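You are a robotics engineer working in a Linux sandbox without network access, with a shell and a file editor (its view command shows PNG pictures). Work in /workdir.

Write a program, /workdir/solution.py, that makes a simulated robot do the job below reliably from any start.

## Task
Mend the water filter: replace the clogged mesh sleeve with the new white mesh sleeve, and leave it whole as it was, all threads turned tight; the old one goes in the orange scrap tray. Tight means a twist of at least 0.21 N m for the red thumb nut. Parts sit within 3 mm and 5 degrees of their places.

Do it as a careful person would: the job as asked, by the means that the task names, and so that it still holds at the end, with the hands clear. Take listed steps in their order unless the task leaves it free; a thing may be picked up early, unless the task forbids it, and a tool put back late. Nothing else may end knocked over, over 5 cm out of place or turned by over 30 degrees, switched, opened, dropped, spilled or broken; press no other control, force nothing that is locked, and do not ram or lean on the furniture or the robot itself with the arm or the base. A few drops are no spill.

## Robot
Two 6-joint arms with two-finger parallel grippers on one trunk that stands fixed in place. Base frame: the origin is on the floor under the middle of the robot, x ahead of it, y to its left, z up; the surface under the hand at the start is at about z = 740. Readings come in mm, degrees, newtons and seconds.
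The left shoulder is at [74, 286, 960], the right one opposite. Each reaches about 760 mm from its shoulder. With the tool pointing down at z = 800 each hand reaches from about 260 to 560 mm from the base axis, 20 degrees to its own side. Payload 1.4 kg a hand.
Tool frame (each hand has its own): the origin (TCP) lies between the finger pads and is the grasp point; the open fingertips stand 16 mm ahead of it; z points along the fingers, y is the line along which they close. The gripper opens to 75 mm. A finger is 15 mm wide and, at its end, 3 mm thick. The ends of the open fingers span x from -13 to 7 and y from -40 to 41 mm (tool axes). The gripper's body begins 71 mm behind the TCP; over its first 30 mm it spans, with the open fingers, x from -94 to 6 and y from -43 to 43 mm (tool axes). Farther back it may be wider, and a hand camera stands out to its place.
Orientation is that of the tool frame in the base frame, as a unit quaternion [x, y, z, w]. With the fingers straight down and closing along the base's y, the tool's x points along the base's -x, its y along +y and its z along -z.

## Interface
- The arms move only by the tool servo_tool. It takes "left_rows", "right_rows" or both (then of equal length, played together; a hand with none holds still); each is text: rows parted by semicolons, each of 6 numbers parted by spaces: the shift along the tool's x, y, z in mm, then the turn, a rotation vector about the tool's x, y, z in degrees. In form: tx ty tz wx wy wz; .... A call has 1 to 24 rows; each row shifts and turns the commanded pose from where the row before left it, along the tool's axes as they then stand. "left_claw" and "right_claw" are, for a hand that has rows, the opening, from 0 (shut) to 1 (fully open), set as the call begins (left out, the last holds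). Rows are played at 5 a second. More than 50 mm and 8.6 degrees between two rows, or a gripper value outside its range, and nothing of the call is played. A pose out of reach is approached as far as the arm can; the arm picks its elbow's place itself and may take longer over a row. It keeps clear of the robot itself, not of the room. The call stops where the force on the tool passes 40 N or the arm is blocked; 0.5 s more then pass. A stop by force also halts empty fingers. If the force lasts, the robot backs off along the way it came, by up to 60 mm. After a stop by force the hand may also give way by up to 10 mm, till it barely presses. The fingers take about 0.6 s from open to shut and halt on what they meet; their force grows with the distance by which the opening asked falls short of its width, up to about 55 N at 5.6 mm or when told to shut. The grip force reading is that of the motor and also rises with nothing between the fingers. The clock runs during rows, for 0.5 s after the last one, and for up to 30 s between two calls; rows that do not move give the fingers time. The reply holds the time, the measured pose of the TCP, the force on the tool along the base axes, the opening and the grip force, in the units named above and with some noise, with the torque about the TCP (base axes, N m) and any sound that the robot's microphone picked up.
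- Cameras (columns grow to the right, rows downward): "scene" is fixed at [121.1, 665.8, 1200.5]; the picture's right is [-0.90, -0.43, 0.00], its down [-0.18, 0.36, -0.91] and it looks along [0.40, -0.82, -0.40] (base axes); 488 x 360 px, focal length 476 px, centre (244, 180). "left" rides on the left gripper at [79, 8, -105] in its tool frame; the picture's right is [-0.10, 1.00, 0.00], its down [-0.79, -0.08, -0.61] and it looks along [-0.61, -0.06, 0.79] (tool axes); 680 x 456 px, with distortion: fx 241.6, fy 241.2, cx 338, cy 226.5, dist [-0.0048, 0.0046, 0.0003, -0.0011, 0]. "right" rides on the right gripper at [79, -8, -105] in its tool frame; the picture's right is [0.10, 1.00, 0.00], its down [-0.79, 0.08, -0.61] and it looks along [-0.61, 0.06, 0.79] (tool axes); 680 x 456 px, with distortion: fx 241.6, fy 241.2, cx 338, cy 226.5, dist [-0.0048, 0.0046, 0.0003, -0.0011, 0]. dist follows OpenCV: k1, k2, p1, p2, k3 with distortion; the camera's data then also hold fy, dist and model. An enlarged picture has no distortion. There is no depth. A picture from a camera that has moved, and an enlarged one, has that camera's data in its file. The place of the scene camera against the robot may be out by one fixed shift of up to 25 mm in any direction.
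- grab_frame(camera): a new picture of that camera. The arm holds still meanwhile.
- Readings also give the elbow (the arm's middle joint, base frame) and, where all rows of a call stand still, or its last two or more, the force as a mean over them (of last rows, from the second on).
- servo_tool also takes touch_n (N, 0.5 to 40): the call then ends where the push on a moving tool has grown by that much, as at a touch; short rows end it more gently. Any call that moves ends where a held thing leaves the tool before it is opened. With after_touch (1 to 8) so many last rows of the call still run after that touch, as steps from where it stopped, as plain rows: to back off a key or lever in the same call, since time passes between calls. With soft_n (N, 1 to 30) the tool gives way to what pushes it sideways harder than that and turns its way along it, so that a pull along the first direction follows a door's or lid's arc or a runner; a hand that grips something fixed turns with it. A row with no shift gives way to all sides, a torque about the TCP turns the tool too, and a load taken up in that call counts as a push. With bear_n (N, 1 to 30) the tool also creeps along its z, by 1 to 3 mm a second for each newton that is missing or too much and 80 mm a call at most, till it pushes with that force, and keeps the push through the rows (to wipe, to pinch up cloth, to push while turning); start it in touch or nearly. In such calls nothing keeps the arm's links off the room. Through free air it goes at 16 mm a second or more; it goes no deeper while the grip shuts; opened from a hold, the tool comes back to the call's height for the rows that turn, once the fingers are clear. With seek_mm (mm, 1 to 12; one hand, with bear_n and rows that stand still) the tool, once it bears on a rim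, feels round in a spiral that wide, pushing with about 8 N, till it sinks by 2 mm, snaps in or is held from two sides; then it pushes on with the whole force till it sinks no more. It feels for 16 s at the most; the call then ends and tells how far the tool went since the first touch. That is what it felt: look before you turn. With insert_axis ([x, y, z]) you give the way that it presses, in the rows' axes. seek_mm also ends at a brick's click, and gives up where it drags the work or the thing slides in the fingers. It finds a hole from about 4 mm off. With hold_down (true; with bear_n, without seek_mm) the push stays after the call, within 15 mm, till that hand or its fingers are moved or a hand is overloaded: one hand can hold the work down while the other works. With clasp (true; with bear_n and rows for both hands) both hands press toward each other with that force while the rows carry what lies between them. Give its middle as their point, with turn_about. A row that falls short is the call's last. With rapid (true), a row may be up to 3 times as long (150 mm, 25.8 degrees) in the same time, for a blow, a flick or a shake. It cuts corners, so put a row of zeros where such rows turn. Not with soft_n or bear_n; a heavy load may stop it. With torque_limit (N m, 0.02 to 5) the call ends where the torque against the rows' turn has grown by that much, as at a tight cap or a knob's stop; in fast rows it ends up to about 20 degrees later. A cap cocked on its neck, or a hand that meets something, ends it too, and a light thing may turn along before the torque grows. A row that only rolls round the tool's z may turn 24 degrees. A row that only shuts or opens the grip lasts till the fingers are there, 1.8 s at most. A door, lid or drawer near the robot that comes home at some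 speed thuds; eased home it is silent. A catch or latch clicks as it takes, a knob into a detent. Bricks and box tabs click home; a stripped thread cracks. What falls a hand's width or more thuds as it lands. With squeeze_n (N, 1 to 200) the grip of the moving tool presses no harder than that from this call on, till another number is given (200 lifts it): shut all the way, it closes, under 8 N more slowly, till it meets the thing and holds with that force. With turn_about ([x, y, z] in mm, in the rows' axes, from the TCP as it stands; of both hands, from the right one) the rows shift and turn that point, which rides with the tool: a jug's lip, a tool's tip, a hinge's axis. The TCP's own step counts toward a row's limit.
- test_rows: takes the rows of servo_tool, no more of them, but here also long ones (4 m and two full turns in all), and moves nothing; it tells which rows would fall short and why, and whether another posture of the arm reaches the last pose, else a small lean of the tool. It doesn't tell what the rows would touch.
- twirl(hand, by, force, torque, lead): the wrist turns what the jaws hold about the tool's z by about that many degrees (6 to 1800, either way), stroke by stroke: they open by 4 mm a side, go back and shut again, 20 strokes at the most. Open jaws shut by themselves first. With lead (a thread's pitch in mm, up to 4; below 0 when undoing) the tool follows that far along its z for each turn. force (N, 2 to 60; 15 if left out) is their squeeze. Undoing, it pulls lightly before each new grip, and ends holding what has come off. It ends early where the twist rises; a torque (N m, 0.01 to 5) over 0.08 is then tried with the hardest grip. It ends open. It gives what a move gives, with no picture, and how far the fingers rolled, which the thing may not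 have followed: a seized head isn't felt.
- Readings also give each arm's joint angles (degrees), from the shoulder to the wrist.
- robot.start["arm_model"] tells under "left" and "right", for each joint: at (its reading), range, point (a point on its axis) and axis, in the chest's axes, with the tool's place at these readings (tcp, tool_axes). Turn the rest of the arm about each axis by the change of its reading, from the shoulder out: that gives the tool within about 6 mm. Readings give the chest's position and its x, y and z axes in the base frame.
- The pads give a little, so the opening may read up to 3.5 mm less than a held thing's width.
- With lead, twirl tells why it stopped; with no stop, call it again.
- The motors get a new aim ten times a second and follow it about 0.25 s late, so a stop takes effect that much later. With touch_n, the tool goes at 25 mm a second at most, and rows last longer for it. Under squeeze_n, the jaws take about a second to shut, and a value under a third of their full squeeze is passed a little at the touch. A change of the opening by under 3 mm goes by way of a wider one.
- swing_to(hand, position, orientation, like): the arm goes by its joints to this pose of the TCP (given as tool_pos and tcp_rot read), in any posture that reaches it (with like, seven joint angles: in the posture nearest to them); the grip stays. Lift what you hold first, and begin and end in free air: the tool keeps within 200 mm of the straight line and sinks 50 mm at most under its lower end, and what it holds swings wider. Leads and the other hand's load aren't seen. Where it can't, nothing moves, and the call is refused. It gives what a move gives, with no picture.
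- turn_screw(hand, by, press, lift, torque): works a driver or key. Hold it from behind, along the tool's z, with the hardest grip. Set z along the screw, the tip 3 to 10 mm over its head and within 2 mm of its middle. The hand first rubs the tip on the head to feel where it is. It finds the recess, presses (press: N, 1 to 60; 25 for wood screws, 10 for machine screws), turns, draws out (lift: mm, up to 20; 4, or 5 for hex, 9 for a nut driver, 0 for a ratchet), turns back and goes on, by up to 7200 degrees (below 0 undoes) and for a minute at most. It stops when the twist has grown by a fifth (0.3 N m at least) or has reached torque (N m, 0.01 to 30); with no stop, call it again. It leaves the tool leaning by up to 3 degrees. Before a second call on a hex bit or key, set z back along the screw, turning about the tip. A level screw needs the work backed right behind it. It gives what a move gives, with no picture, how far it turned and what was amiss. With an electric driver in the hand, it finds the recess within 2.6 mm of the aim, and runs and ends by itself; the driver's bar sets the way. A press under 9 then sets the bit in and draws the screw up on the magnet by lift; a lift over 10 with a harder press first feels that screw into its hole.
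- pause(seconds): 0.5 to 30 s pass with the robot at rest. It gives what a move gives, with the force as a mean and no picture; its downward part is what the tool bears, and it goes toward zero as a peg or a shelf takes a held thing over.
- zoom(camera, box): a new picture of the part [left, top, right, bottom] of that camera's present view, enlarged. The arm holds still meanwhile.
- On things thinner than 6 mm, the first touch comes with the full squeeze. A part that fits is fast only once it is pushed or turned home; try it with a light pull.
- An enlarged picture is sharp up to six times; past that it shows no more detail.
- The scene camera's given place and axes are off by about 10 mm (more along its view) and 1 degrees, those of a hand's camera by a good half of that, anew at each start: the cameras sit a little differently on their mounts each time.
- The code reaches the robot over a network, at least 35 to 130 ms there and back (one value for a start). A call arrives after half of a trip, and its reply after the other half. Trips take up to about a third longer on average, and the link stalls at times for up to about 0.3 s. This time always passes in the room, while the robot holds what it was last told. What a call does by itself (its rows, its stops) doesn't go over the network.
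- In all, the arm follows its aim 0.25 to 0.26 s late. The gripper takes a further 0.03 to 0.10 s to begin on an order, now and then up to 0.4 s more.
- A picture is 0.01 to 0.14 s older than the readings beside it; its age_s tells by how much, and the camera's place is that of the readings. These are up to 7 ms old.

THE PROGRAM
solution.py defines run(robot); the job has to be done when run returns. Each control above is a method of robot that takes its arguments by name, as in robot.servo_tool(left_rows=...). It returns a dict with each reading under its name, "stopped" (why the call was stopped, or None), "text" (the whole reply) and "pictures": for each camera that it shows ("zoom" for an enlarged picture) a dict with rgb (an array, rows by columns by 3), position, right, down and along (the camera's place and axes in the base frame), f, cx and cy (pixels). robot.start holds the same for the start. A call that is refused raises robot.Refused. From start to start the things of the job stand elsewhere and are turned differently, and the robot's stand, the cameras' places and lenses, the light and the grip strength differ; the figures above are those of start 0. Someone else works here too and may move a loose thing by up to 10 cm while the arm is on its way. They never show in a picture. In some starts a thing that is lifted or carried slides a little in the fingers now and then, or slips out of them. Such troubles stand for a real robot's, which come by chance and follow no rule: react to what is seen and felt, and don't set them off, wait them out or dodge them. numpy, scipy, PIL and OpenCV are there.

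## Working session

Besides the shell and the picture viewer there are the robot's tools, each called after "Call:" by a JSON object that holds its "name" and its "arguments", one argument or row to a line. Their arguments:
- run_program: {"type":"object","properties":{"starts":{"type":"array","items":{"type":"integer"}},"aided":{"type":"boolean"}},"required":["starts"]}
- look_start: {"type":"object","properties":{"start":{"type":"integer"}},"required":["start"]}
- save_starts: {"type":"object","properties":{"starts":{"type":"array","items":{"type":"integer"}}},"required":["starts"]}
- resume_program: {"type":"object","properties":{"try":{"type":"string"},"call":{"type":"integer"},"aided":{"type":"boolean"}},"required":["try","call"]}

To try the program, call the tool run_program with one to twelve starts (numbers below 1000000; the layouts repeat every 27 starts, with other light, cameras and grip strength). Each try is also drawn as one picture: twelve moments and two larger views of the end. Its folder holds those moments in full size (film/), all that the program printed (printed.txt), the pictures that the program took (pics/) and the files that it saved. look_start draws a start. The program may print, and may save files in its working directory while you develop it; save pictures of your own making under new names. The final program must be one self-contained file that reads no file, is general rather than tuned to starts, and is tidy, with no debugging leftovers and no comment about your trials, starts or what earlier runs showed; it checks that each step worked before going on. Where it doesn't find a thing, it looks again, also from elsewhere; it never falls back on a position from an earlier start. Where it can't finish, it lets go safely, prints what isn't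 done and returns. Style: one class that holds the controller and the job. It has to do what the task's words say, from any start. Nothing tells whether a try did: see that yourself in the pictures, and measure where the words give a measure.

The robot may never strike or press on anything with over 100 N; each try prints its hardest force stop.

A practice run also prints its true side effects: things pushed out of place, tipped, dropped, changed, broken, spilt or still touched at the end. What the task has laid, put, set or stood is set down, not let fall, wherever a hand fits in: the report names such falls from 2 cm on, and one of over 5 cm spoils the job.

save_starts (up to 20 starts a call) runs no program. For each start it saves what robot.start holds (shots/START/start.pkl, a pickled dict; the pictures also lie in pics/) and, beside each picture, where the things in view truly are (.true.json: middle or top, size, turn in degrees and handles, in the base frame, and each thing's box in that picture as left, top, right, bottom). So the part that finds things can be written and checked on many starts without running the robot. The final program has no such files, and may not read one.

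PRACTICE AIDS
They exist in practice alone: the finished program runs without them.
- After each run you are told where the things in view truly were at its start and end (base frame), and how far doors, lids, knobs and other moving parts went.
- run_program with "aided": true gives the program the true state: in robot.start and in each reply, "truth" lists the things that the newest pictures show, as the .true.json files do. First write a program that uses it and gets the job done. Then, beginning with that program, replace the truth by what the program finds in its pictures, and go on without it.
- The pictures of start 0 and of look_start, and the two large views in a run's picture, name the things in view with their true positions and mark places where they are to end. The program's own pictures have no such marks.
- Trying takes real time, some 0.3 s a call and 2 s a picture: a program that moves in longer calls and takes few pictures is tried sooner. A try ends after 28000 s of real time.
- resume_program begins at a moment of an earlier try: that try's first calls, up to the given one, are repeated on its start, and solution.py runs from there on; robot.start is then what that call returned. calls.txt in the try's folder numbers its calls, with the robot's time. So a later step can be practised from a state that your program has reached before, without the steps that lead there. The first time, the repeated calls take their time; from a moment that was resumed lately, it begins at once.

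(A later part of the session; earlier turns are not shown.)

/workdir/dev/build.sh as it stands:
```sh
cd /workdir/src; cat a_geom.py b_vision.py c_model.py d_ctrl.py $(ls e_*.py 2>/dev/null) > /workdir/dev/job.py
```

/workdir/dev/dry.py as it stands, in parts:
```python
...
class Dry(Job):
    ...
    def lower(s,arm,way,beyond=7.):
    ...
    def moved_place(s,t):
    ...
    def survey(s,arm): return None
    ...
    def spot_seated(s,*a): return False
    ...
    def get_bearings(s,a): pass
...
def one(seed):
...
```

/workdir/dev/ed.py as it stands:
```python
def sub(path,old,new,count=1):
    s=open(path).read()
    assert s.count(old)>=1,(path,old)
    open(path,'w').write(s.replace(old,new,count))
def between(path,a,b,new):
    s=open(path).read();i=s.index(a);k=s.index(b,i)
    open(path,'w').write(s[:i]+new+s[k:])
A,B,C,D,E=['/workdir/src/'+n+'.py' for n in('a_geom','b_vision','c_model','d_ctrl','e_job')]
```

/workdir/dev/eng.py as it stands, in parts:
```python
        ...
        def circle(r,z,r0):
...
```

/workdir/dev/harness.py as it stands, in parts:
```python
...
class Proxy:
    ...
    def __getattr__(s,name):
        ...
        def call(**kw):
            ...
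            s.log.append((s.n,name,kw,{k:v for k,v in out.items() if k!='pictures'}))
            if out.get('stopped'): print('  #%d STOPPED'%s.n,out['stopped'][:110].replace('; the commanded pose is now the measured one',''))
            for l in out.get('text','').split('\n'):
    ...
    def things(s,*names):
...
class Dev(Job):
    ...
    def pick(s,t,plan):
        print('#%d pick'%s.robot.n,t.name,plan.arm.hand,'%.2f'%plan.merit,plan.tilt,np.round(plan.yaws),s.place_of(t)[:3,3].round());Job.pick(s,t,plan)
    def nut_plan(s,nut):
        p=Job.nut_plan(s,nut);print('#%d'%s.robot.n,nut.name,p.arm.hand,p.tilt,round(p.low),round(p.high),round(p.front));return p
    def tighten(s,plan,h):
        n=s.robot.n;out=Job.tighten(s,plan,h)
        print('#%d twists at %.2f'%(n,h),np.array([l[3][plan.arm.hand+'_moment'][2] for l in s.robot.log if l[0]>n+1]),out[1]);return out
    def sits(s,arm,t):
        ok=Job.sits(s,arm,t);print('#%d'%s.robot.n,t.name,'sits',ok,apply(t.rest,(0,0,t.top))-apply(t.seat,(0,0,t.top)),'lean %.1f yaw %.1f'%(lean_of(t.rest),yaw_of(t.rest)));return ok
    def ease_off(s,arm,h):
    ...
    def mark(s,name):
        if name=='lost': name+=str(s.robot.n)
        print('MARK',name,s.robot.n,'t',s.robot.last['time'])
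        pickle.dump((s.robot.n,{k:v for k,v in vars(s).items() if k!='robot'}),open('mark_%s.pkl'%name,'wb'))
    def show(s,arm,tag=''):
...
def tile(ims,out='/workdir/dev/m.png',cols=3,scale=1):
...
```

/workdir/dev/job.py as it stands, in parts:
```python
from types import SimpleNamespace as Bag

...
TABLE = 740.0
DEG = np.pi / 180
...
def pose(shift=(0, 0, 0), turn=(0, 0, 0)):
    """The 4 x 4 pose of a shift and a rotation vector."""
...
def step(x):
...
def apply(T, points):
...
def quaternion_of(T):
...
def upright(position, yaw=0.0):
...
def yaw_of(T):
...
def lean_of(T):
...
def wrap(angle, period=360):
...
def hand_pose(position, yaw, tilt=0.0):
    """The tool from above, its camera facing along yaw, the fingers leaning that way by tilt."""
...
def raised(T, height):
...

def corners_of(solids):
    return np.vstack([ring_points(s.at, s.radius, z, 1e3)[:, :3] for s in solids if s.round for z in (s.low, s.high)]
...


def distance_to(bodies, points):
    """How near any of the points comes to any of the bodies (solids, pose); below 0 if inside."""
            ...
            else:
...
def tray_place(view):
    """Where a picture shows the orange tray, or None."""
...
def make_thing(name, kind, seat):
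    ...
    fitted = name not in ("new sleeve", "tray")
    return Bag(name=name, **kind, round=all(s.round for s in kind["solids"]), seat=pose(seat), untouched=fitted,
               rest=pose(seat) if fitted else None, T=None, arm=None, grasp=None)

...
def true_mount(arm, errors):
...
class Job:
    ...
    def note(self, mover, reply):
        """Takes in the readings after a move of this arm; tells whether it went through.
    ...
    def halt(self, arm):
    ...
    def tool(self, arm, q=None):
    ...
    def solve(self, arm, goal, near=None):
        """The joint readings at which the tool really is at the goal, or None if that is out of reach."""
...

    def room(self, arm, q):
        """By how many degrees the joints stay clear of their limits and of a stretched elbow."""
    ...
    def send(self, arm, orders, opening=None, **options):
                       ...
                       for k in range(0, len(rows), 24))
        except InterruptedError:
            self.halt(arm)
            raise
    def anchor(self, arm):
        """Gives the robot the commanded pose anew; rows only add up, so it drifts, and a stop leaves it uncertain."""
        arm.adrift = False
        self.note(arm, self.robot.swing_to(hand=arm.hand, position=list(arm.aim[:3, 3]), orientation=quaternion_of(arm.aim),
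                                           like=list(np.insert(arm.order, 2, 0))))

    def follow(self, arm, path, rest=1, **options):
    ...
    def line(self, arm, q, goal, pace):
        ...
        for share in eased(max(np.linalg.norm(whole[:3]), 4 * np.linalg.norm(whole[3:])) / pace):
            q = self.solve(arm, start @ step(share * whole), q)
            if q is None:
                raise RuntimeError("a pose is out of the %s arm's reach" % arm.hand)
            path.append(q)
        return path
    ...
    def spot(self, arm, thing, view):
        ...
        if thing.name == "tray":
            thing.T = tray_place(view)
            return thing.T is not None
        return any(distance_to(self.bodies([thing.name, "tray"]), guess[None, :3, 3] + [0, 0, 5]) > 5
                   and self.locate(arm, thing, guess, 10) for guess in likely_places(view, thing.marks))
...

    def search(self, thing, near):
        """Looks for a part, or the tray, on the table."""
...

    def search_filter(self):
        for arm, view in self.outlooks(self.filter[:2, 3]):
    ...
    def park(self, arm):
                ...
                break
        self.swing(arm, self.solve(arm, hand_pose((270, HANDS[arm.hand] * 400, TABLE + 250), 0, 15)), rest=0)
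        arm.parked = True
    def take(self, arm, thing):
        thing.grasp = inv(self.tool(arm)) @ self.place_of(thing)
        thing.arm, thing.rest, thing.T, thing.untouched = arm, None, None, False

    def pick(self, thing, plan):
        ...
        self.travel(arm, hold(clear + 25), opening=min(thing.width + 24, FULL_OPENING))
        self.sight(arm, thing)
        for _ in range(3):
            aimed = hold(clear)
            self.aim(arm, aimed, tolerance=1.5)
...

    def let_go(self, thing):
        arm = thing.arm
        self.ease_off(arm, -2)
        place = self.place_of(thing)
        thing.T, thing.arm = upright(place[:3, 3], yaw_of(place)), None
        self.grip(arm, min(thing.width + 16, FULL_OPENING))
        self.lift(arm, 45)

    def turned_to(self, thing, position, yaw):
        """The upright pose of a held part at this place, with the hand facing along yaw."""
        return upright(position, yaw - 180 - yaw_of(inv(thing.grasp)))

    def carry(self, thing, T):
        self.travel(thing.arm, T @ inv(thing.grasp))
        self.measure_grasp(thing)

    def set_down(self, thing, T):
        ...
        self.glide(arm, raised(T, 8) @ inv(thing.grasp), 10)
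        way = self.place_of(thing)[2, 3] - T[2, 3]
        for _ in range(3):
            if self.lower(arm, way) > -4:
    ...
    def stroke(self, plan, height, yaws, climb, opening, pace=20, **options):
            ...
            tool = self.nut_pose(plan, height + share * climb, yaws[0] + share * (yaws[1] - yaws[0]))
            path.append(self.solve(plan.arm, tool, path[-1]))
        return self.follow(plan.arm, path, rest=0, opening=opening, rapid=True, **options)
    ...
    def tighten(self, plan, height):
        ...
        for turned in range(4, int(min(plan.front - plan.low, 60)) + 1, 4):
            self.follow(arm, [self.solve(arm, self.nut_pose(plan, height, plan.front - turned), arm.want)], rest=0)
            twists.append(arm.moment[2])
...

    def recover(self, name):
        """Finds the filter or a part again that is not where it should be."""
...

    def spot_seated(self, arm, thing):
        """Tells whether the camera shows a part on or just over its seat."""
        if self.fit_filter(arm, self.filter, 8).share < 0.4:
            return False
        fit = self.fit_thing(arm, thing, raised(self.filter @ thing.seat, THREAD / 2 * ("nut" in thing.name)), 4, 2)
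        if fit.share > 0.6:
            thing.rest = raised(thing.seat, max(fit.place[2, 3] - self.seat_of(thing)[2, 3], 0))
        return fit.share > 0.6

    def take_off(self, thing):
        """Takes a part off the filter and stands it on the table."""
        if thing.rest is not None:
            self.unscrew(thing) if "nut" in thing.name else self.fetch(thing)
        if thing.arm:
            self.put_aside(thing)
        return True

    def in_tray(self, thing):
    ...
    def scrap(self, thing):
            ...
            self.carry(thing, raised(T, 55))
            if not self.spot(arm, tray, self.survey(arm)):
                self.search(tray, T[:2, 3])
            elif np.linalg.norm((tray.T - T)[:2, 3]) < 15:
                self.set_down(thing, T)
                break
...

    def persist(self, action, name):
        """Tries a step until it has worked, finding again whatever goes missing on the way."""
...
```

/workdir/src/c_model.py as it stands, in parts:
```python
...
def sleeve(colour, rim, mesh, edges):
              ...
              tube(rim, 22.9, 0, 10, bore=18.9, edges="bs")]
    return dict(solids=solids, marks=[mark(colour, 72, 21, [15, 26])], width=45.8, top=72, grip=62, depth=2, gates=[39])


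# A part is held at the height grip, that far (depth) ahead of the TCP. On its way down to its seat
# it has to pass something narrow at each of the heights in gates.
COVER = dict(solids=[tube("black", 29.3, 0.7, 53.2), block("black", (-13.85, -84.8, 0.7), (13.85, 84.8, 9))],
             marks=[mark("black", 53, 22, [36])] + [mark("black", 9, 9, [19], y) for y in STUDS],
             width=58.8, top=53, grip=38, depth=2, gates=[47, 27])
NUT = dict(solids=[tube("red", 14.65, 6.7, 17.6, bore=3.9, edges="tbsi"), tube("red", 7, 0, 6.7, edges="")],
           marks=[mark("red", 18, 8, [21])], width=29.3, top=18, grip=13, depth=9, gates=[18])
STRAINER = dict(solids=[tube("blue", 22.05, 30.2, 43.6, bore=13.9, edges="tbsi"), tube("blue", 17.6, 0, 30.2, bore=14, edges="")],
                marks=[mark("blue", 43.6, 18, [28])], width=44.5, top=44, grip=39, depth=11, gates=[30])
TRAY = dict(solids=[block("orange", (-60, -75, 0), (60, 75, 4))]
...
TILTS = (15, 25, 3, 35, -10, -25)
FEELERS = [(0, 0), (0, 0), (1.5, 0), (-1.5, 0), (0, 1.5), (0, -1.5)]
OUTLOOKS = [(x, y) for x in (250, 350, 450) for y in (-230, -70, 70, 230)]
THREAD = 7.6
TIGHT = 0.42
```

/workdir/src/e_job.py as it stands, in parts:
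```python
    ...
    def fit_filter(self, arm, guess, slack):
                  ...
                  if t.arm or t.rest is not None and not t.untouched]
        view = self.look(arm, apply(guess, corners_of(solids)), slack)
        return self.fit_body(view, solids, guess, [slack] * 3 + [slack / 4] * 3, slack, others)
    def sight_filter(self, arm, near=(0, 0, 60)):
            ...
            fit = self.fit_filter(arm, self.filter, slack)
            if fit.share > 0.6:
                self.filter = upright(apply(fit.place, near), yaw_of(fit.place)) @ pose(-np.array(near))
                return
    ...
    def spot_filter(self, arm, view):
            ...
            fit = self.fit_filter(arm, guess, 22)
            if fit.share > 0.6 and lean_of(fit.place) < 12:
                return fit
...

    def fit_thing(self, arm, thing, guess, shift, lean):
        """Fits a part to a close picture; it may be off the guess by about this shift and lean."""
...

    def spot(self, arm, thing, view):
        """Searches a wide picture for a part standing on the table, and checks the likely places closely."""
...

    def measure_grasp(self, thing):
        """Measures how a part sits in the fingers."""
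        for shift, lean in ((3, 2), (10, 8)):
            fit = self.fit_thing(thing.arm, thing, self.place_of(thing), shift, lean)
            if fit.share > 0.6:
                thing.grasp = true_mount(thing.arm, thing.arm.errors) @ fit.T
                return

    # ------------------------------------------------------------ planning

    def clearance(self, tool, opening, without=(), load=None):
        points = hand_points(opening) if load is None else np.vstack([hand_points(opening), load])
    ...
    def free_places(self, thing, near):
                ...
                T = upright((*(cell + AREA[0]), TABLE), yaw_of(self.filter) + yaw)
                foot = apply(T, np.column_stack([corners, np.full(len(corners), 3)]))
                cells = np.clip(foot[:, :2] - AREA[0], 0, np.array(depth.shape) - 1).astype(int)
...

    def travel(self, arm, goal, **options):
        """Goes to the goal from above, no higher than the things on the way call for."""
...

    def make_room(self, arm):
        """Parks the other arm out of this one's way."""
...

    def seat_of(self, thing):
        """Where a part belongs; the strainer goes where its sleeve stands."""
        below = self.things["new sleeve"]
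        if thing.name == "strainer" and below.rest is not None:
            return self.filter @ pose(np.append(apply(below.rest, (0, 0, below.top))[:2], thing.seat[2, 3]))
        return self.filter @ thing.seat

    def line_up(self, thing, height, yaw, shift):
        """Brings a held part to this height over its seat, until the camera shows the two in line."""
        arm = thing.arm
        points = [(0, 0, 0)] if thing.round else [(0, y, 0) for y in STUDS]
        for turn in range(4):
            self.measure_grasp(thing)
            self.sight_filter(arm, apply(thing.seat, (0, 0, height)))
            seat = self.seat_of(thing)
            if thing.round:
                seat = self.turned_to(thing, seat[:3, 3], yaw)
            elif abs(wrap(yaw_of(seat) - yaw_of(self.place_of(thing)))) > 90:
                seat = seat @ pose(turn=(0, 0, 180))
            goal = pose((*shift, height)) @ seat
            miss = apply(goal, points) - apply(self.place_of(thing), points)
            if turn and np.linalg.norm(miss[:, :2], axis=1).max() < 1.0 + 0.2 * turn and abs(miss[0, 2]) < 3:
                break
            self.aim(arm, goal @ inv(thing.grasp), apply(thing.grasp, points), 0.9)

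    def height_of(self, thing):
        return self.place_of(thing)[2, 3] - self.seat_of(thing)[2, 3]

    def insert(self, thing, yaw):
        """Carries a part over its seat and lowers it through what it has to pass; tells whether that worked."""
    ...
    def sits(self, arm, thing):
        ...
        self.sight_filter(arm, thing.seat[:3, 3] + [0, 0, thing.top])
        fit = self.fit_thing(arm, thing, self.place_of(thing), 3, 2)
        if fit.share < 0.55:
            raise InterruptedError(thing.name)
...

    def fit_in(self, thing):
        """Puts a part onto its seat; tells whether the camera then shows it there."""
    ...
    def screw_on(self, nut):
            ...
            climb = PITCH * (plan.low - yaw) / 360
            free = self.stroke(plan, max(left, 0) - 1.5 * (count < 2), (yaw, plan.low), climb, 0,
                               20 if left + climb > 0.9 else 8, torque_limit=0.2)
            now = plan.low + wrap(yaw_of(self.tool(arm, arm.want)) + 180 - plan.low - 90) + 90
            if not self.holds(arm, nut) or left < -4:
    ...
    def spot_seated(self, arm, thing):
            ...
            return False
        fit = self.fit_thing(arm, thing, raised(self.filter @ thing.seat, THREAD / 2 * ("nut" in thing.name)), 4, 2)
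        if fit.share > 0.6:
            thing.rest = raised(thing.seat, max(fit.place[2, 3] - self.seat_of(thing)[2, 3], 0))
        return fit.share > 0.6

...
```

View /workdir/dev/m.png

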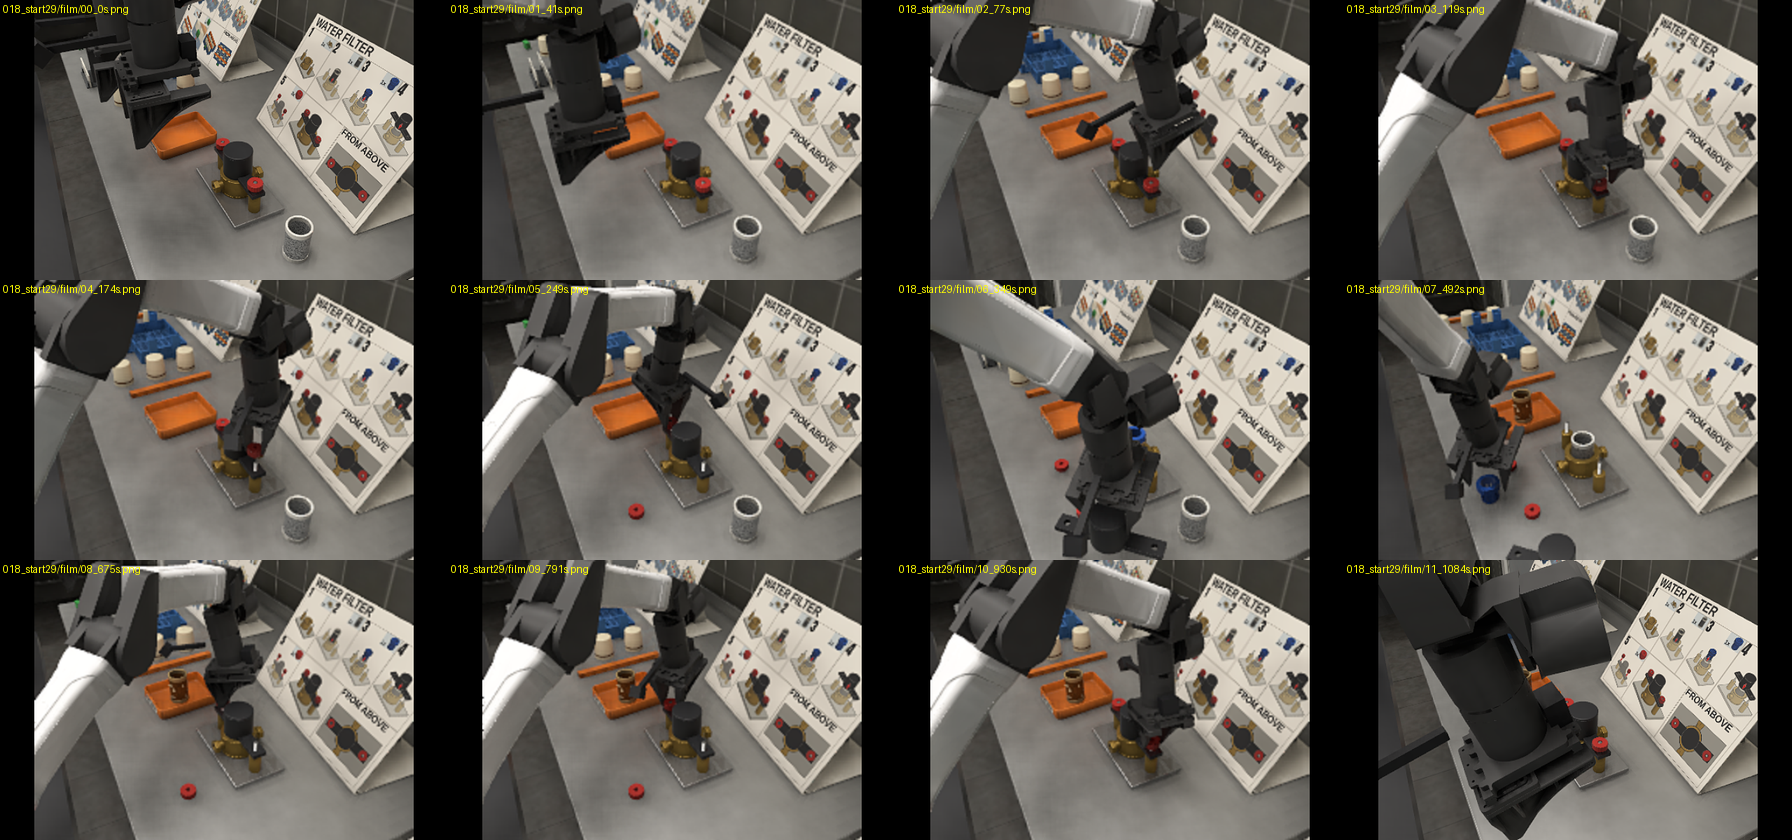

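```bash
cd /workdir && cp -r src src_v4 && cat > /tmp/e1.py <<'E'
from ed import *
# model
sub(C,'tube("red", 14.65,','tube("red", 14.77,')
sub(C,'tube("blue", 22.05,','tube("blue", 22.24,')
sub(C,'width=45.8, top=72, grip=62, depth=2, gates=[39])','width=45.8, top=72, grip=62, depth=2,\n                gates=[39], play=2.2)')
sub(C,'gates=[47, 27])','gates=[47, 27], play=2.5)')
sub(C,'gates=[18])','gates=[18], play=2.5)')
sub(C,'gates=[30])','gates=[30], play=2.7)')
sub(C,'it has to pass something narrow at each of the heights in gates.','it has to pass something narrow at each of the heights in gates. It may end off centre by play.')
sub(C,'FEELERS = [(0, 0), (0, 0), (1.5, 0), (-1.5, 0), (0, 1.5), (0, -1.5)]','FEELERS = [(0, 0), (0, 0), (-1.3, 0), (1.3, 0), (0, 1.3), (0, -1.3)]')
sub(C,'THREAD = 7.6','SURE = 0.55\nTHREAD = 7.6')
between(D,'def corners_of','def distance_to','''def skin_of(solids):
    """Points on the rims of the tubes and all over the blocks."""
    points = []
    for s in solids:
        if s.round:
            points += [ring_points(s.at, s.radius, z, 1e3)[:, :3] for z in (s.low, s.high)]
        else:
            points.append(list(product(*(np.linspace(a, b, 2 + int((b - a) / 15)) for a, b in zip(s.low, s.high)))))
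    return np.vstack(points)


''')
sub(A,'from types import','from itertools import product\nfrom types import')
sub(E,'corners_of','skin_of',99)
sub(E,'corners, bodies, places = skin_of','skin, bodies, places = skin_of')
sub(E,'np.column_stack([corners, np.full(len(corners), 3)])','np.column_stack([skin, np.full(len(skin), 3)])')
between(E,'    def fit_thing','    def spot(self','''    def fit_thing(self, arm, thing, guesses, shift, lean):
        """Fits a part to a close picture; it may be off one of the guesses, likeliest the first, by this shift and lean."""
        view = self.look(arm, np.vstack([apply(T, skin_of(thing.solids)) for T in guesses]), shift + 8)
        sigma = [shift, shift, max(shift, 4), lean, lean, 0.01 if thing.round else shift]
        fits = []
        for guess, farther in product(guesses, (0, 1.5, -1.5)):
            ray = guess[:3, 3] - view.camera[:3, 3]
            start = pose(farther * shift * ray / np.linalg.norm(ray)) @ guess
            fits.append(self.fit_body(view, thing.solids, start, sigma, shift + 4, self.bodies([thing.name])))
        return max(fits, key=lambda fit: fit.score + 0.03 * (fit is fits[0]))

    def locate(self, arm, thing, guess, slack=6):
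        """Measures a part that stands on the table near the guess; tells whether it is there."""
        fit = self.fit_thing(arm, thing, [guess], slack, 0.7)
        if 0.3 < fit.share < 0.85:
            again = self.fit_thing(arm, thing, [upright((*fit.place[:2, 3], TABLE), yaw_of(fit.place))], 4, 0.7)
            fit = max(fit, again, key=lambda fit: fit.score)
        found = fit.share > SURE and abs(fit.place[2, 3] - TABLE) < 14
        if found:
            thing.T = upright(apply(fit.place, (0, 0, thing.grip)) - [0, 0, thing.grip], yaw_of(fit.place))
        return found

    def sight(self, arm, thing):
        """Measures anew where a part stands."""
        if thing.rest is not None:
            self.sight_filter(arm, apply(thing.rest, (0, 0, thing.grip)))
        elif not any(self.locate(arm, thing, thing.T, slack) for slack in (6, 14)):
            raise InterruptedError(thing.name)

''')
between(E,'    def measure_grasp','    # ------------------------------------------------------------ planning','''    def measure_grasp(self, thing):
        """Measures how a part sits in the fingers, in which it may have slid or swung."""
        arm = thing.arm
        fit = self.fit_thing(arm, thing, [self.place_of(thing)], 3, 2)
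        if fit.share < 0.65:
            swung = [self.tool(arm) @ pose(turn=(0, angle, 0)) @ thing.grasp for angle in (0, 20, -20, 40, -40, 60, -60)]
            fit = max(fit, self.fit_thing(arm, thing, swung, 8, 8), key=lambda other: other.score + 0.1 * (other is fit))
        if fit.share > 0.5:
            thing.grasp = true_mount(arm, arm.errors) @ fit.T

''')
sub(E,'''            if fit.share > 0.6:
                self.filter = upright(apply''','''            if fit.share > SURE:
                self.filter = upright(apply''')
sub(E,'if fit.share > 0.6 and lean_of(fit.place) < 12','if fit.share > SURE and lean_of(fit.place) < 12')
sub(E,'''                if fit.share > 0.6:
                    self.learn''','''                if fit.share > SURE:
                    self.learn''')
between(E,'    def travel(','    def make_room','''    def route(self, arm, goal, opening):
        """The joint angles between which to swing towards the goal, above all that stands on the table."""
        thing = self.held(arm)
        load = apply(thing.grasp, skin_of(thing.solids)) if thing else np.array([[0.0, 0, 17]])
        start, ends, routes = self.tool(arm, arm.want), [arm.want, self.solve(arm, goal)], []
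        for height in np.arange(min(start[2, 3], goal[2, 3]), TABLE + 300, 10) if ends[1] is not None else ():
            higher = [self.solve(arm, raised(T, max(height - T[2, 3], 0)), q) for T, q in zip((start, goal), ends)]
            ends = [q if self.room(arm, q) > -2 else lower for q, lower in zip(higher, ends)]
            tools = [self.tool(arm, ends[0] + share * (ends[1] - ends[0])) for share in np.linspace(0, 1, 30)]
            lowest = min(apply(T, load)[:, 2].min() for T in tools) - TABLE
            gap = min(lowest - 20, *(self.clearance(T, opening, [thing and thing.name], load) for T in tools))
            if gap > 8:
                routes.append(((min(gap, 20), min(lowest, 85)), ends))
            if gap > 20 and lowest > 85:
                break
        if not routes:
            raise RuntimeError("there is no clear way for the %s arm" % arm.hand)
        return max(routes, key=lambda route: np.round(route[0]).tolist())[1]

    def travel(self, arm, goal, **options):
        """Goes up, over to the goal and down onto it."""
        self.make_room(arm)
        start, end = self.route(arm, goal, max(arm.opening, options.get("opening", 0)))
        if start is not arm.want:
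            self.glide(arm, self.tool(arm, start), 25, rest=0)
        self.swing(arm, end, **options)
        self.anchor(arm)
        if self.tool(arm, end)[2, 3] > goal[2, 3] + 1:
            self.glide(arm, goal, 25)

''')
sub(E,'if start is not arm.want:','if self.tool(arm, start)[2, 3] > self.tool(arm, arm.want)[2, 3] + 1:')
between(E,'    def seat_of','    def height_of','''    def seat_of(self, thing):
        """Where a part belongs; the strainer has to go some way towards where its sleeve stands."""
        below = self.things["new sleeve"]
        if thing.name == "strainer" and below.rest is not None:
            return self.filter @ pose(np.append(0.6 * apply(below.rest, (0, 0, below.top))[:2], thing.seat[2, 3]))
        return self.filter @ thing.seat

    def line_up(self, thing, height, yaw, shift):
        """Brings a held part to this height over its seat, until the camera shows the two in line."""
        arm = thing.arm
        points = [(0, 0, 0)] if thing.round else [(0, y, 0) for y in STUDS]
        for turn in range(4):
            self.measure_grasp(thing)
            if lean_of(self.place_of(thing)) > 12:
                self.lift(arm, max(thing.gates[0] + 22 - self.height_of(thing), 5), 6)
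                raise RuntimeError("the %s has swung in the fingers" % thing.name)
            self.sight_filter(arm, apply(thing.seat, (0, 0, height)))
            seat = self.seat_of(thing)
            if thing.round:
                seat = self.turned_to(thing, seat[:3, 3], yaw)
            elif abs(wrap(yaw_of(seat) - yaw_of(self.place_of(thing)))) > 90:
                seat = seat @ pose(turn=(0, 0, 180))
            goal = pose((*shift, height)) @ seat
            miss = apply(goal, points) - apply(self.place_of(thing), points)
            if turn and np.linalg.norm(miss[:, :2], axis=1).max() < 1.0 + 0.2 * turn and abs(miss[0, 2]) < 3:
                break
            self.aim(arm, goal @ inv(thing.grasp), apply(thing.grasp, points), 0.9)

''')
between(E,'        fit = self.fit_thing(arm, thing, self.place_of(thing), 3, 2)\n        if fit.share < 0.55','    def fit_in','''        fit = self.fit_thing(arm, thing, [self.place_of(thing)], 3, 2)
        if fit.share < 0.5:
            raise InterruptedError(thing.name)
        thing.rest = inv(self.filter) @ fit.place
        off = apply(thing.rest, (0, 0, thing.top)) - apply(thing.seat, (0, 0, thing.top))
        return np.linalg.norm(off[:2]) < thing.play and abs(off[2]) < 2.5 and lean_of(thing.rest) < 4

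''')
sub(E,'''        fit = self.fit_thing(arm, thing, raised(self.filter @ thing.seat, THREAD / 2 * ("nut" in thing.name)), 4, 2)
        if fit.share > 0.6:''','''        fit = self.fit_thing(arm, thing, [raised(self.filter @ thing.seat, THREAD / 2 * ("nut" in thing.name))], 4, 2)
        if fit.share > SURE:''')
sub(E,'''self.seat_of(thing)[2, 3], 0))
        return fit.share > 0.6''','''self.seat_of(thing)[2, 3], 0))
        return fit.share > SURE''')
sub(E,'''            free = self.stroke(plan, max(left, 0) - 1.5 * (count < 2), (yaw, plan.low), climb, 0,
                               20 if left + climb > 0.9 else 8, torque_limit=0.2)
''','''            near = left + climb < 0.5
            if near:
                self.grip(arm, 0)
            free = self.stroke(plan, max(left, 0) - 1.5 * (count < 2), (yaw, plan.low), climb, 0, 8 if near else 20,
                               torque_limit=0.2)
''')
E
PYTHONPATH=dev python3 /tmp/e1.py && grep -n "0\.6\b" src/e_job.py; grep -h -E "STOPPED|twists" runs/018_start27/printed.txt | cut -c1-110 | head -40
```

```text
326:        for least in (1.3, 0.6):
360:            return self.filter @ pose(np.append(0.6 * apply(below.rest, (0, 0, below.top))[:2], thing.seat[2, 3]))
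  #368 STOPPED stopped in row 4 (right hand): the torque grew by the amount asked
#370 twists at 1.43 [0.04 0.05 0.03 0.07 0.04 0.03] False
  #379 STOPPED stopped in row 4 (right hand): the torque grew by the amount asked
#381 twists at 1.33 [0.06 0.06 0.06 0.03 0.06 0.03] False
  #391 STOPPED stopped in row 5 (right hand): the torque grew by the amount asked
#393 twists at 1.21 [0.   0.   0.04 0.07 0.08 0.07] False
  #402 STOPPED stopped in row 5 (right hand): the torque grew by the amount asked
#404 twists at 1.09 [0.07 0.06 0.05 0.08 0.06 0.05] False
  #413 STOPPED stopped in row 5 (right hand): the torque grew by the amount asked
#415 twists at 0.95 [0.11 0.07 0.11 0.07 0.06 0.05] False
  #425 STOPPED stopped in row 6 (right hand): the torque grew by the amount asked
#427 twists at 0.82 [0.05 0.07 0.04 0.05 0.07 0.08] False
  #436 STOPPED stopped in row 5 (right hand): the torque grew by the amount asked
#438 twists at 0.70 [ 0.05  0.1   0.    0.06 -0.01  0.02] False
  #447 STOPPED stopped in row 5 (right hand): the torque grew by the amount asked
#449 twists at 0.58 [0.02 0.04 0.04 0.04 0.04 0.04] False
  #459 STOPPED stopped in row 4 (right hand): the torque grew by the amount asked
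#461 twists at 0.48 [0.01 0.03 0.07 0.04 0.04 0.05] False
  #470 STOPPED stopped in row 5 (right hand): the torque grew by the amount asked
#472 twists at 0.35 [0.05 0.06 0.04 0.04 0.07 0.09] False
  #481 STOPPED stopped in row 5 (right hand): the torque grew by the amount asked
#483 twists at 0.23 [0.14 0.04 0.07 0.05 0.05 0.01] False
  #493 STOPPED stopped in row 5 (right hand): the torque grew by the amount asked
#495 twists at 0.11 [0.05 0.08 0.07 0.06 0.09 0.22 0.12 0.3  0.36 0.46 0.48] True
  #560 STOPPED stopped in row 17 (right hand): the torque grew by the amount asked; the commanded pose is now 
#562 twists at 0.05 [0.13 0.2  0.29 0.46 0.33 0.51 0.56] True
#600 twists at 0.00 [0.03 0.07 0.05 0.14 0.1  0.2  0.25 0.3  0.33 0.46 0.49] True
```

```bash
cd /workdir && cat > /tmp/e2.py <<'E'
from ed import *
sub(D,'''    def room(self, arm, q):''','''    def reach(self, arm, goal, near=None):
        q = self.solve(arm, goal, near)
        if q is None:
            raise RuntimeError("a pose is out of the %s arm's reach" % arm.hand)
        return q

    def room(self, arm, q):''')
sub(D,'''            q = self.solve(arm, start @ step(share * whole), q)
            if q is None:
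                raise RuntimeError("a pose is out of the %s arm's reach" % arm.hand)
''','''            q = self.reach(arm, start @ step(share * whole), q)
''')
sub(D,'''        except InterruptedError:
            self.halt(arm)''','''        except (InterruptedError, self.robot.Refused):
            self.halt(arm)''')
sub(D,'''        self.note(arm, self.robot.swing_to(hand=arm.hand, position=list(arm.aim[:3, 3]), orientation=quaternion_of(arm.aim),
                                           like=list(np.insert(arm.order, 2, 0))))
''','''        with suppress(self.robot.Refused):
            self.note(arm, self.robot.swing_to(hand=arm.hand, position=list(arm.aim[:3, 3]),
                                               orientation=quaternion_of(arm.aim), like=list(np.insert(arm.order, 2, 0))))
''')
sub(A,'from itertools','from contextlib import suppress\nfrom itertools')
sub(D,'T=None, arm=None, grasp=None)','T=None, arm=None, grasp=None, last_seen=PIVOT[:2, 3])')
sub(E,'path.append(self.solve(plan.arm, tool, path[-1]))','path.append(self.reach(plan.arm, tool, path[-1]))')
sub(E,'self.follow(arm, [self.solve(arm, self.nut_pose(plan, height, plan.front - turned)','self.follow(arm, [self.reach(arm, self.nut_pose(plan, height, plan.front - turned)')
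sub(E,'self.swing(arm, self.solve(arm, hand_pose((270,','self.swing(arm, self.reach(arm, hand_pose((270,')
between(E,'    def search(self','    def search_filter','''    def spot_seated(self, arm, thing):
        """Tells whether the camera shows a part on or just over its seat."""
        if self.fit_filter(arm, self.filter, 8).share < 0.4:
            return False
        fit = self.fit_thing(arm, thing, [raised(self.filter @ thing.seat, THREAD / 2 * ("nut" in thing.name))], 4, 2)
        if fit.share > SURE:
            thing.rest = raised(thing.seat, max(fit.place[2, 3] - self.seat_of(thing)[2, 3], 0))
        return fit.share > SURE

    def search(self, thing):
        """Looks for the tray, or for a part on the filter or on the table."""
        for arm, view in self.outlooks(thing.last_seen):
            if thing.handled and self.spot_seated(arm, thing) or self.spot(arm, thing, view):
                return
        raise RuntimeError("the %s was not found" % thing.name)

''')
sub(D,'untouched=fitted,\n               rest','untouched=fitted,\n               handled=fitted, rest')
sub(E,'thing.arm, thing.rest, thing.T, thing.untouched = arm, None, None, False','thing.arm, thing.rest, thing.T, thing.untouched, thing.handled = arm, None, None, False, True')
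between(E,'    def recover(self','    def take_off','')
between(E,'            if not self.spot(arm, tray, self.survey(arm)):','            elif np.linalg','''            if not self.spot(arm, tray, self.survey(arm)):
                tray.last_seen = T[:2, 3]
                self.search(tray)
''')
s=open(E).read();s=s[:s.index('    def persist')]+'''    def back_off(self):
        """Opens an empty hand that is still down at its work, and takes it up."""
        for arm in self.arms.values():
            if not arm.parked and not self.held(arm) and self.tool(arm)[2, 3] < TABLE + 150:
                self.grip(arm, min(arm.opening + 16, FULL_OPENING))
                self.lift(arm, 40)
            if arm.adrift:
                self.anchor(arm)

    def forget(self, thing):
        """Gives up what was known of a part's place."""
        place = self.place_of(thing)
        thing.last_seen = thing.last_seen if place is None else place[:2, 3]
        thing.arm = thing.rest = thing.T = None
        thing.untouched = False

    def persist(self, action, thing):
        """Tries a step until it has worked, finding again whatever goes missing on the way."""
        trouble, missing = "the %s would not go where it belongs" % thing.name, None
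        for attempt in range(7):
            try:
                if attempt:
                    self.back_off()
                if missing == "filter":
                    self.search_filter()
                missing = None
                if self.place_of(thing) is None:
                    self.search(thing)
                if action(thing):
                    return
            except InterruptedError as error:
                missing = str(error)
                print("The %s is not where it should be; looking for it." % missing)
                if missing in self.things:
                    self.forget(self.things[missing])
            except (RuntimeError, self.robot.Refused) as error:
                trouble = str(error)
        raise RuntimeError(trouble)

    def withdraw(self):
        """Stands down what a hand still holds, and takes both hands away."""
        for arm in self.arms.values():
            thing = self.held(arm)
            with suppress(RuntimeError, InterruptedError):
                if thing:
                    self.put_aside(thing)
            with suppress(RuntimeError, InterruptedError):
                if thing and thing.arm:
                    self.lift(arm, TABLE - 5 - self.place_of(thing)[2, 3], 4, touch_n=8)
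                    self.let_go(thing)
            if thing and thing.arm:
                self.forget(thing)
        self.back_off()
        for arm in self.arms.values():
            if not arm.parked:
                self.park(arm)

    def mend(self):
        steps = [("take off", self.take_off, name) for name in ("right nut", "left nut", "cover", "strainer")]
        steps += [("scrap", self.scrap, "old sleeve")]
        steps += [("put in", self.fit_in, name) for name in ("new sleeve", "strainer", "cover")]
        steps += [("tighten", self.screw_on, name) for name in ("left nut", "right nut")]
        undone = ["%s the %s" % (verb, name) for verb, _, name in steps]
        try:
            for arm in self.arms.values():
                self.get_bearings(arm)
            for name in ("new sleeve", "tray"):
                if self.things[name].T is None:
                    self.search(self.things[name])
            for verb, action, name in steps:
                self.persist(action, self.things[name])
                undone.pop(0)
        except Exception as error:
            print("Stopped: %s." % error)
        print("Not done: %s." % ", ".join(undone) if undone else "The filter is mended.")
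        with suppress(RuntimeError, self.robot.Refused):
            self.withdraw()


def run(robot):
    Job(robot).mend()
'''
open(E,'w').write(s)
E
PYTHONPATH=dev python3 /tmp/e2.py && bash dev/build.sh && cat dev/dry.py
```

```text
# planning dry run: kinematic robot, perfect sight
import sys,traceback
from t6 import *
class Fake:
    n=0;last={'time':0}
class Dry(Job):
    def mark(s,n): s.stage=n
    def send(s,arm,orders,opening=None,**o):
        for q in orders:
            assert q is not None
            s.minroom=min(s.minroom,min((q-arm.limits[:,0]).min(),(arm.limits[:,1]-q).min()))
        arm.order=orders[-1];arm.q=arm.want.copy();s.calls+=1
        if opening is not None: arm.opening=opening if opening>0 else 29.3
        for t in s.things.values():
            if t.arm is arm: arm.opening=t.width
        arm.moment=np.array([0,0,0.])
        if 'torque_limit' in o:
            s.k=getattr(s,'k',0)+1
            return s.k%3!=0
        return True
    def holds(s,a,t): return True
    def tighten(s,plan,h):
        Job.tighten(s,plan,h);s.notes.append('N%s%d:%d'%(plan.arm.hand[0],plan.tilt,plan.high-plan.low));return 24,True
    def lower(s,arm,way,beyond=7.):
        s.lift(arm,-way-(beyond if beyond==10 else 0),4);return 0
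    def anchor(s,a): pass
    def sight_filter(s,*a): pass
    def measure_grasp(s,t): pass
    def locate(s,arm,t,g,slack=6):
        if t.name in s.moves and t.T is not None and s.stage in('s5','s6','s7','s8','s9'):
            s.moves.remove(t.name);s.new=s.moved_place(t);return False
        return True
    def moved_place(s,t):
        for _ in range(200):
            a=s.rng.uniform(0,7);T=pose(s.rng.uniform(50,100)*np.array([np.cos(a),np.sin(a),0]))@t.T
            if s.ok(t,T): return T
        return t.T
    def ok(s,t,T,gap=15):
        return 185<T[0,3]<590 and abs(T[1,3])<380 and distance_to(s.bodies([t.name]),apply(T,corners_of(t.solids)))>gap
    def survey(s,arm): return None
    def spot(s,arm,t,v):
        if t.name!='tray': t.T=s.new
        return True
    def spot_seated(s,*a): return False
    def sits(s,arm,t): t.rest=t.seat.copy();return True
    def get_bearings(s,a): pass
    def pick(s,t,plan):
        s.notes.append('%s:%s%d'%(t.name[:5],plan.arm.hand[0],plan.tilt));Job.pick(s,t,plan)
def one(seed):
    rng=np.random.default_rng(seed);st=[0,2,12,20,3,10,7,26][seed%8]
    j=Dry.__new__(Dry);vars(j).update(vars(state('017_start%d'%st,'cal')));j.rng=rng
    old=j.things;j.things={n:make_thing(n,*p) for n,p in PARTS.items()}
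    for n in('tray','new sleeve'): j.things[n].T=old[n].T
    j.minroom=99;j.calls=0;j.notes=[];j.stage=''
    for a in j.arms.values(): a.q=a.want.copy()
    if seed>=8:
        for _ in range(100):
            F=j.filter;j.filter=upright((rng.uniform(365,525),rng.uniform(-115,75),740),rng.uniform(-12,12))
            if distance_to([(BODY,j.filter)],apply(j.things['tray'].T,corners_of(TRAY['solids'])))>25: break
            j.filter=F
        t=j.things['new sleeve']
        for _ in range(300):
            T=upright((rng.uniform(210,575),rng.uniform(-305,5),740))
            if j.ok(t,T,30): t.T=T;break
    j.moves=['new sleeve']+[['cover','strainer','left nut','right nut'][rng.integers(4)]]*(seed%2)
    info='%d st%d F%s yaw %.0f S%s'%(seed,st,j.filter[:2,3].round(),yaw_of(j.filter),j.things['new sleeve'].T[:2,3].round())
    import io,contextlib
    try:
        with contextlib.redirect_stdout(io.StringIO()): j.mend()
        res='ok'
    except Exception as e:
        res='FAIL %s %r '%(j.stage,e)+'>'.join(f.name for f in traceback.extract_tb(e.__traceback__)[3:])+' new %s'%getattr(j,'new',np.zeros((4,4)))[:2,3].round()
    return j,'%s %s room %.1f calls %d %s'%(info,res,j.minroom,j.calls,' '.join(n for n in j.notes if not n.endswith('15') or n[0]=='N'))
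if __name__=='__main__':
    for seed in range(int(sys.argv[1]),int(sys.argv[2])): print(one(seed)[1],flush=True)
```

```bash
cd /workdir && cat > /tmp/e3.py <<'E'
from ed import *
between(E,'    def let_go','    def turned_to','''    def let_go(self, thing):
        arm = thing.arm
        self.ease_off(arm, -2)
        place = self.place_of(thing)
        thing.T, thing.arm = upright(place[:3, 3], yaw_of(place)), None
        self.grip(arm, min(thing.width + 16, FULL_OPENING))
        self.lift(arm, 45)

    def touch_down(self, thing, way):
        """Lowers a held part by this way, and on in short steps until it stands on something; lets go of it there."""
        while self.lower(thing.arm, way) < -4 and self.place_of(thing)[2, 3] > TABLE - 12:
            way = 0
        self.let_go(thing)

''')
between(E,'        way = self.place_of(thing)[2, 3] - T[2, 3]\n','        self.sight(arm, thing)\n\n    def put_aside','''        self.touch_down(thing, self.place_of(thing)[2, 3] - T[2, 3])
''')
sub(E,'''            thing.T = tray_place(view)
            return thing.T is not None
''','''            place = tray_place(view)
            thing.T = thing.T if place is None else place
            return place is not None
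''')
sub(E,'''                if missing in self.things:
                    self.forget(self.things[missing])
''','''                if missing == thing.name:
                    self.forget(thing)
''')
between(E,'            thing = self.held(arm)\n            with suppress','        self.back_off()\n        for arm in self.arms.values():\n            if not arm.parked:\n                self.park','''            for way_out in (self.put_aside, lambda thing: self.touch_down(thing, 0), self.forget):
                with suppress(RuntimeError, InterruptedError):
                    if self.held(arm):
                        way_out(self.held(arm))
''')
H='/workdir/dev/harness.py'
between(H,'    def recover','    def mark','''    def forget(s,t):
        s.mark('lost');Job.forget(s,t)
    def persist(s,action,t):
        s.k=getattr(s,'k',-1)+1
        if s.k==0: s.mark('cal')
        s.mark('s%d'%s.k)
        def logged(t):
            try: return action(t)
            except (RuntimeError,s.robot.Refused) as e: print('#%d ERROR'%s.robot.n,e);raise
            except InterruptedError: raise
            except Exception:
                import traceback;traceback.print_exc(file=sys.stdout);raise
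        Job.persist(s,logged,t)
    def measure_grasp(s,t):
        g=t.grasp;Job.measure_grasp(s,t);d=apply(t.grasp,(0,0,t.grip))-apply(g,(0,0,t.grip));a=np.arccos(min(t.grasp[:3,2]@g[:3,2],1))/DEG
        if np.linalg.norm(d)>3.5 or a>4: print('#%d SLID'%s.robot.n,t.name,d,'%.1f'%a)
''')
sub(H,"        print('MARK',name,s.robot.n,'t',s.robot.last['time'])\n","        print('MARK',name,s.robot.n,'t',s.robot.last['time'],file=open('marks.txt','a'))\n")
sub(H,"        print('#%d pick'%s.robot.n,t.name,plan.arm.hand,'%.2f'%plan.merit,plan.tilt,np.round(plan.yaws),s.place_of(t)[:3,3].round());","        print('#%d pick'%s.robot.n,t.name,plan.arm.hand,'%.2f'%plan.merit,plan.tilt,np.round(plan.yaws),s.place_of(t)[:3,3].round(),file=open('marks.txt','a'));")
sub(H,"round(p.high),round(p.front));","round(p.high),round(p.front),file=open('marks.txt','a'));")
sub(H,"yaw_of(t.rest)));return ok","yaw_of(t.rest)),file=open('marks.txt','a') if ok else sys.stdout);return ok")
sub(H,"            if out.get('stopped'): print(","            if out.get('stopped') and 'torque' not in out['stopped']: print(")
sub(H,"if l[0]>n+1]),out[1])","if l[0]>n+1])[-3:],out[1])")
Y='/workdir/dev/dry.py'
sub(Y,'corners_of','skin_of',9)
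sub(Y,"    n=0;last={'time':0}","    n=0;last={'time':0};Refused=KeyError")
sub(Y,"    def mark(s,n): s.stage=n","    def persist(s,a,t): s.k0=getattr(s,'k0',-1)+1;s.stage='s%d'%s.k0;Job.persist(s,a,t)")
sub(Y,"j.rng=rng\n","j.rng=rng;j.robot=Fake\n")
sub(Y,"            s.moves.remove(t.name);s.new=s.moved_place(t);return False\n        return True","            s.moves.remove(t.name);s.new=s.moved_place(t);s.gone=True\n        return not getattr(s,'gone',0)")
sub(Y,"if t.name!='tray': t.T=s.new","if t.name!='tray': t.T=s.new;s.gone=False")
sub(Y,"        with contextlib.redirect_stdout(io.StringIO()): j.mend()\n        res='ok'","        o=io.StringIO()\n        with contextlib.redirect_stdout(o): j.mend()\n        res='ok' if 'mended' in o.getvalue() else 'FAIL '+o.getvalue()")
sub(Y,"s.lift(arm,-way-(beyond if beyond==10 else 0),4);return 0","s.lift(arm,-way-(beyond if beyond==10 else 0),4);return 0\n    def route(s,arm,goal,op):\n        t0=time.time();e=Job.route(s,arm,goal,op);s.rt=max(getattr(s,'rt',0),time.time()-t0);return e")
sub(Y,"room %.1f calls %d %s'%(info,res,j.minroom,","rt %.1f room %.1f calls %d %s'%(info,res,j.rt,j.minroom,")
E
PYTHONPATH=dev python3 /tmp/e3.py && bash dev/build.sh && export OMP_NUM_THREADS=1 && cd dev && (timeout 550 python3 dry.py 0 6 > /tmp/d1 2>&1 & timeout 550 python3 dry.py 8 14 > /tmp/d2 2>&1; wait; cat /tmp/d1 /tmp/d2)
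```

```text
0 st0 F[ 516. -107.] yaw 3 S[ 415. -204.] ok rt 1.5 room 0.3 calls 214 old s:l35 Nr15:195 Nr15:220
1 st2 F[ 493. -113.] yaw 2 S[ 518. -295.] ok rt 1.2 room 3.0 calls 221 old s:l35 strai:r-25 Nr15:160 Nr15:220
2 st12 F[483.  70.] yaw 2 S[ 423. -106.] ok rt 0.7 room 6.5 calls 224 cover:l25 new s:l25 new s:r35 cover:l25 Nl15:220 right:l22 Nl22:125
3 st20 F[496.  52.] yaw -2 S[ 477. -190.] ok rt 0.7 room 2.6 calls 224 new s:r35 new s:l35 Nl15:220 right:r22 right:r22 Nr22:155
4 st3 F[376.  65.] yaw 3 S[241. -46.] ok rt 1.2 room 3.6 calls 216 Nl15:225 Nr15:225
5 st10 F[380. -82.] yaw -2 S[216. -52.] ok rt 0.9 room 3.7 calls 215 old s:l25 new s:r-10 Nr15:225 Nr15:225
8 st0 F[442. -69.] yaw -6 S[ 277. -245.] ok rt 1.2 room 2.8 calls 215 new s:r-10 Nl15:225 Nr15:220
9 st2 F[492. -78.] yaw -11 S[256.  -7.] ok rt 1.3 room 6.3 calls 230 cover:r25 old s:l25 Nl15:145 Nr15:220
10 st12 F[518. -76.] yaw 8 S[ 264. -146.] ok rt 0.8 room 0.1 calls 246 cover:r25 strai:r25 old s:r25 new s:r25 new s:r25 strai:r25 cover:r25 left :l35 Nl35:125 Nr15:145
11 st20 F[386. -20.] yaw 2 S[ 220. -259.] ok rt 0.8 room 2.8 calls 225 new s:r-10 new s:r-10 Nl15:220 Nr15:225
12 st3 F[405.  65.] yaw -7 S[ 275. -197.] FAIL Stopped: there is no free place for the cover.
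Not done: take off the cover, take off the strainer, scrap the old sleeve, put in the new sleeve, put in the strainer, put in the cover, tighten the left nut, tighten the right nut.
 rt 0.5 room 3.4 calls 72 
13 st10 F[ 407. -100.] yaw 11 S[ 434. -304.] ok rt 0.8 room 4.0 calls 215 old s:l25 Nr15:225 Nr15:225
```

```bash
cd /workdir/dev && export OMP_NUM_THREADS=1 && cat > t15.py <<'E'
from dry import *
ims=[]
def pic(j):
    im=np.dstack([j.bare*90+30]*3).astype('uint8')
    for solids,T in j.bodies():
        for p in apply(T,skin_of(solids)): cv2.circle(im,(int(p[1]-AREA[0,1]),int(p[0]-AREA[0,0])),1,(255,200,0),-1)
    return im
j,r=one(12);t=j.things['cover'];im=pic(j)
P=j.free_places(t,np.array([300,65]));print(len(P))
for k,T in enumerate(P): cv2.circle(im,(int(T[1,3]-AREA[0,1]),int(T[0,3]-AREA[0,0])),2,(0,255,0) if k<120 else (255,0,0),-1)
ims.append(im[::-1,::-1])
for s in (8,27,37,4,6):
    j=state('018_start%d'%s,'s3');ims.append(pic(j)[::-1,::-1])
tile(ims,cols=2,scale=.8)
E
python3 t15.py
```

```text
273
```

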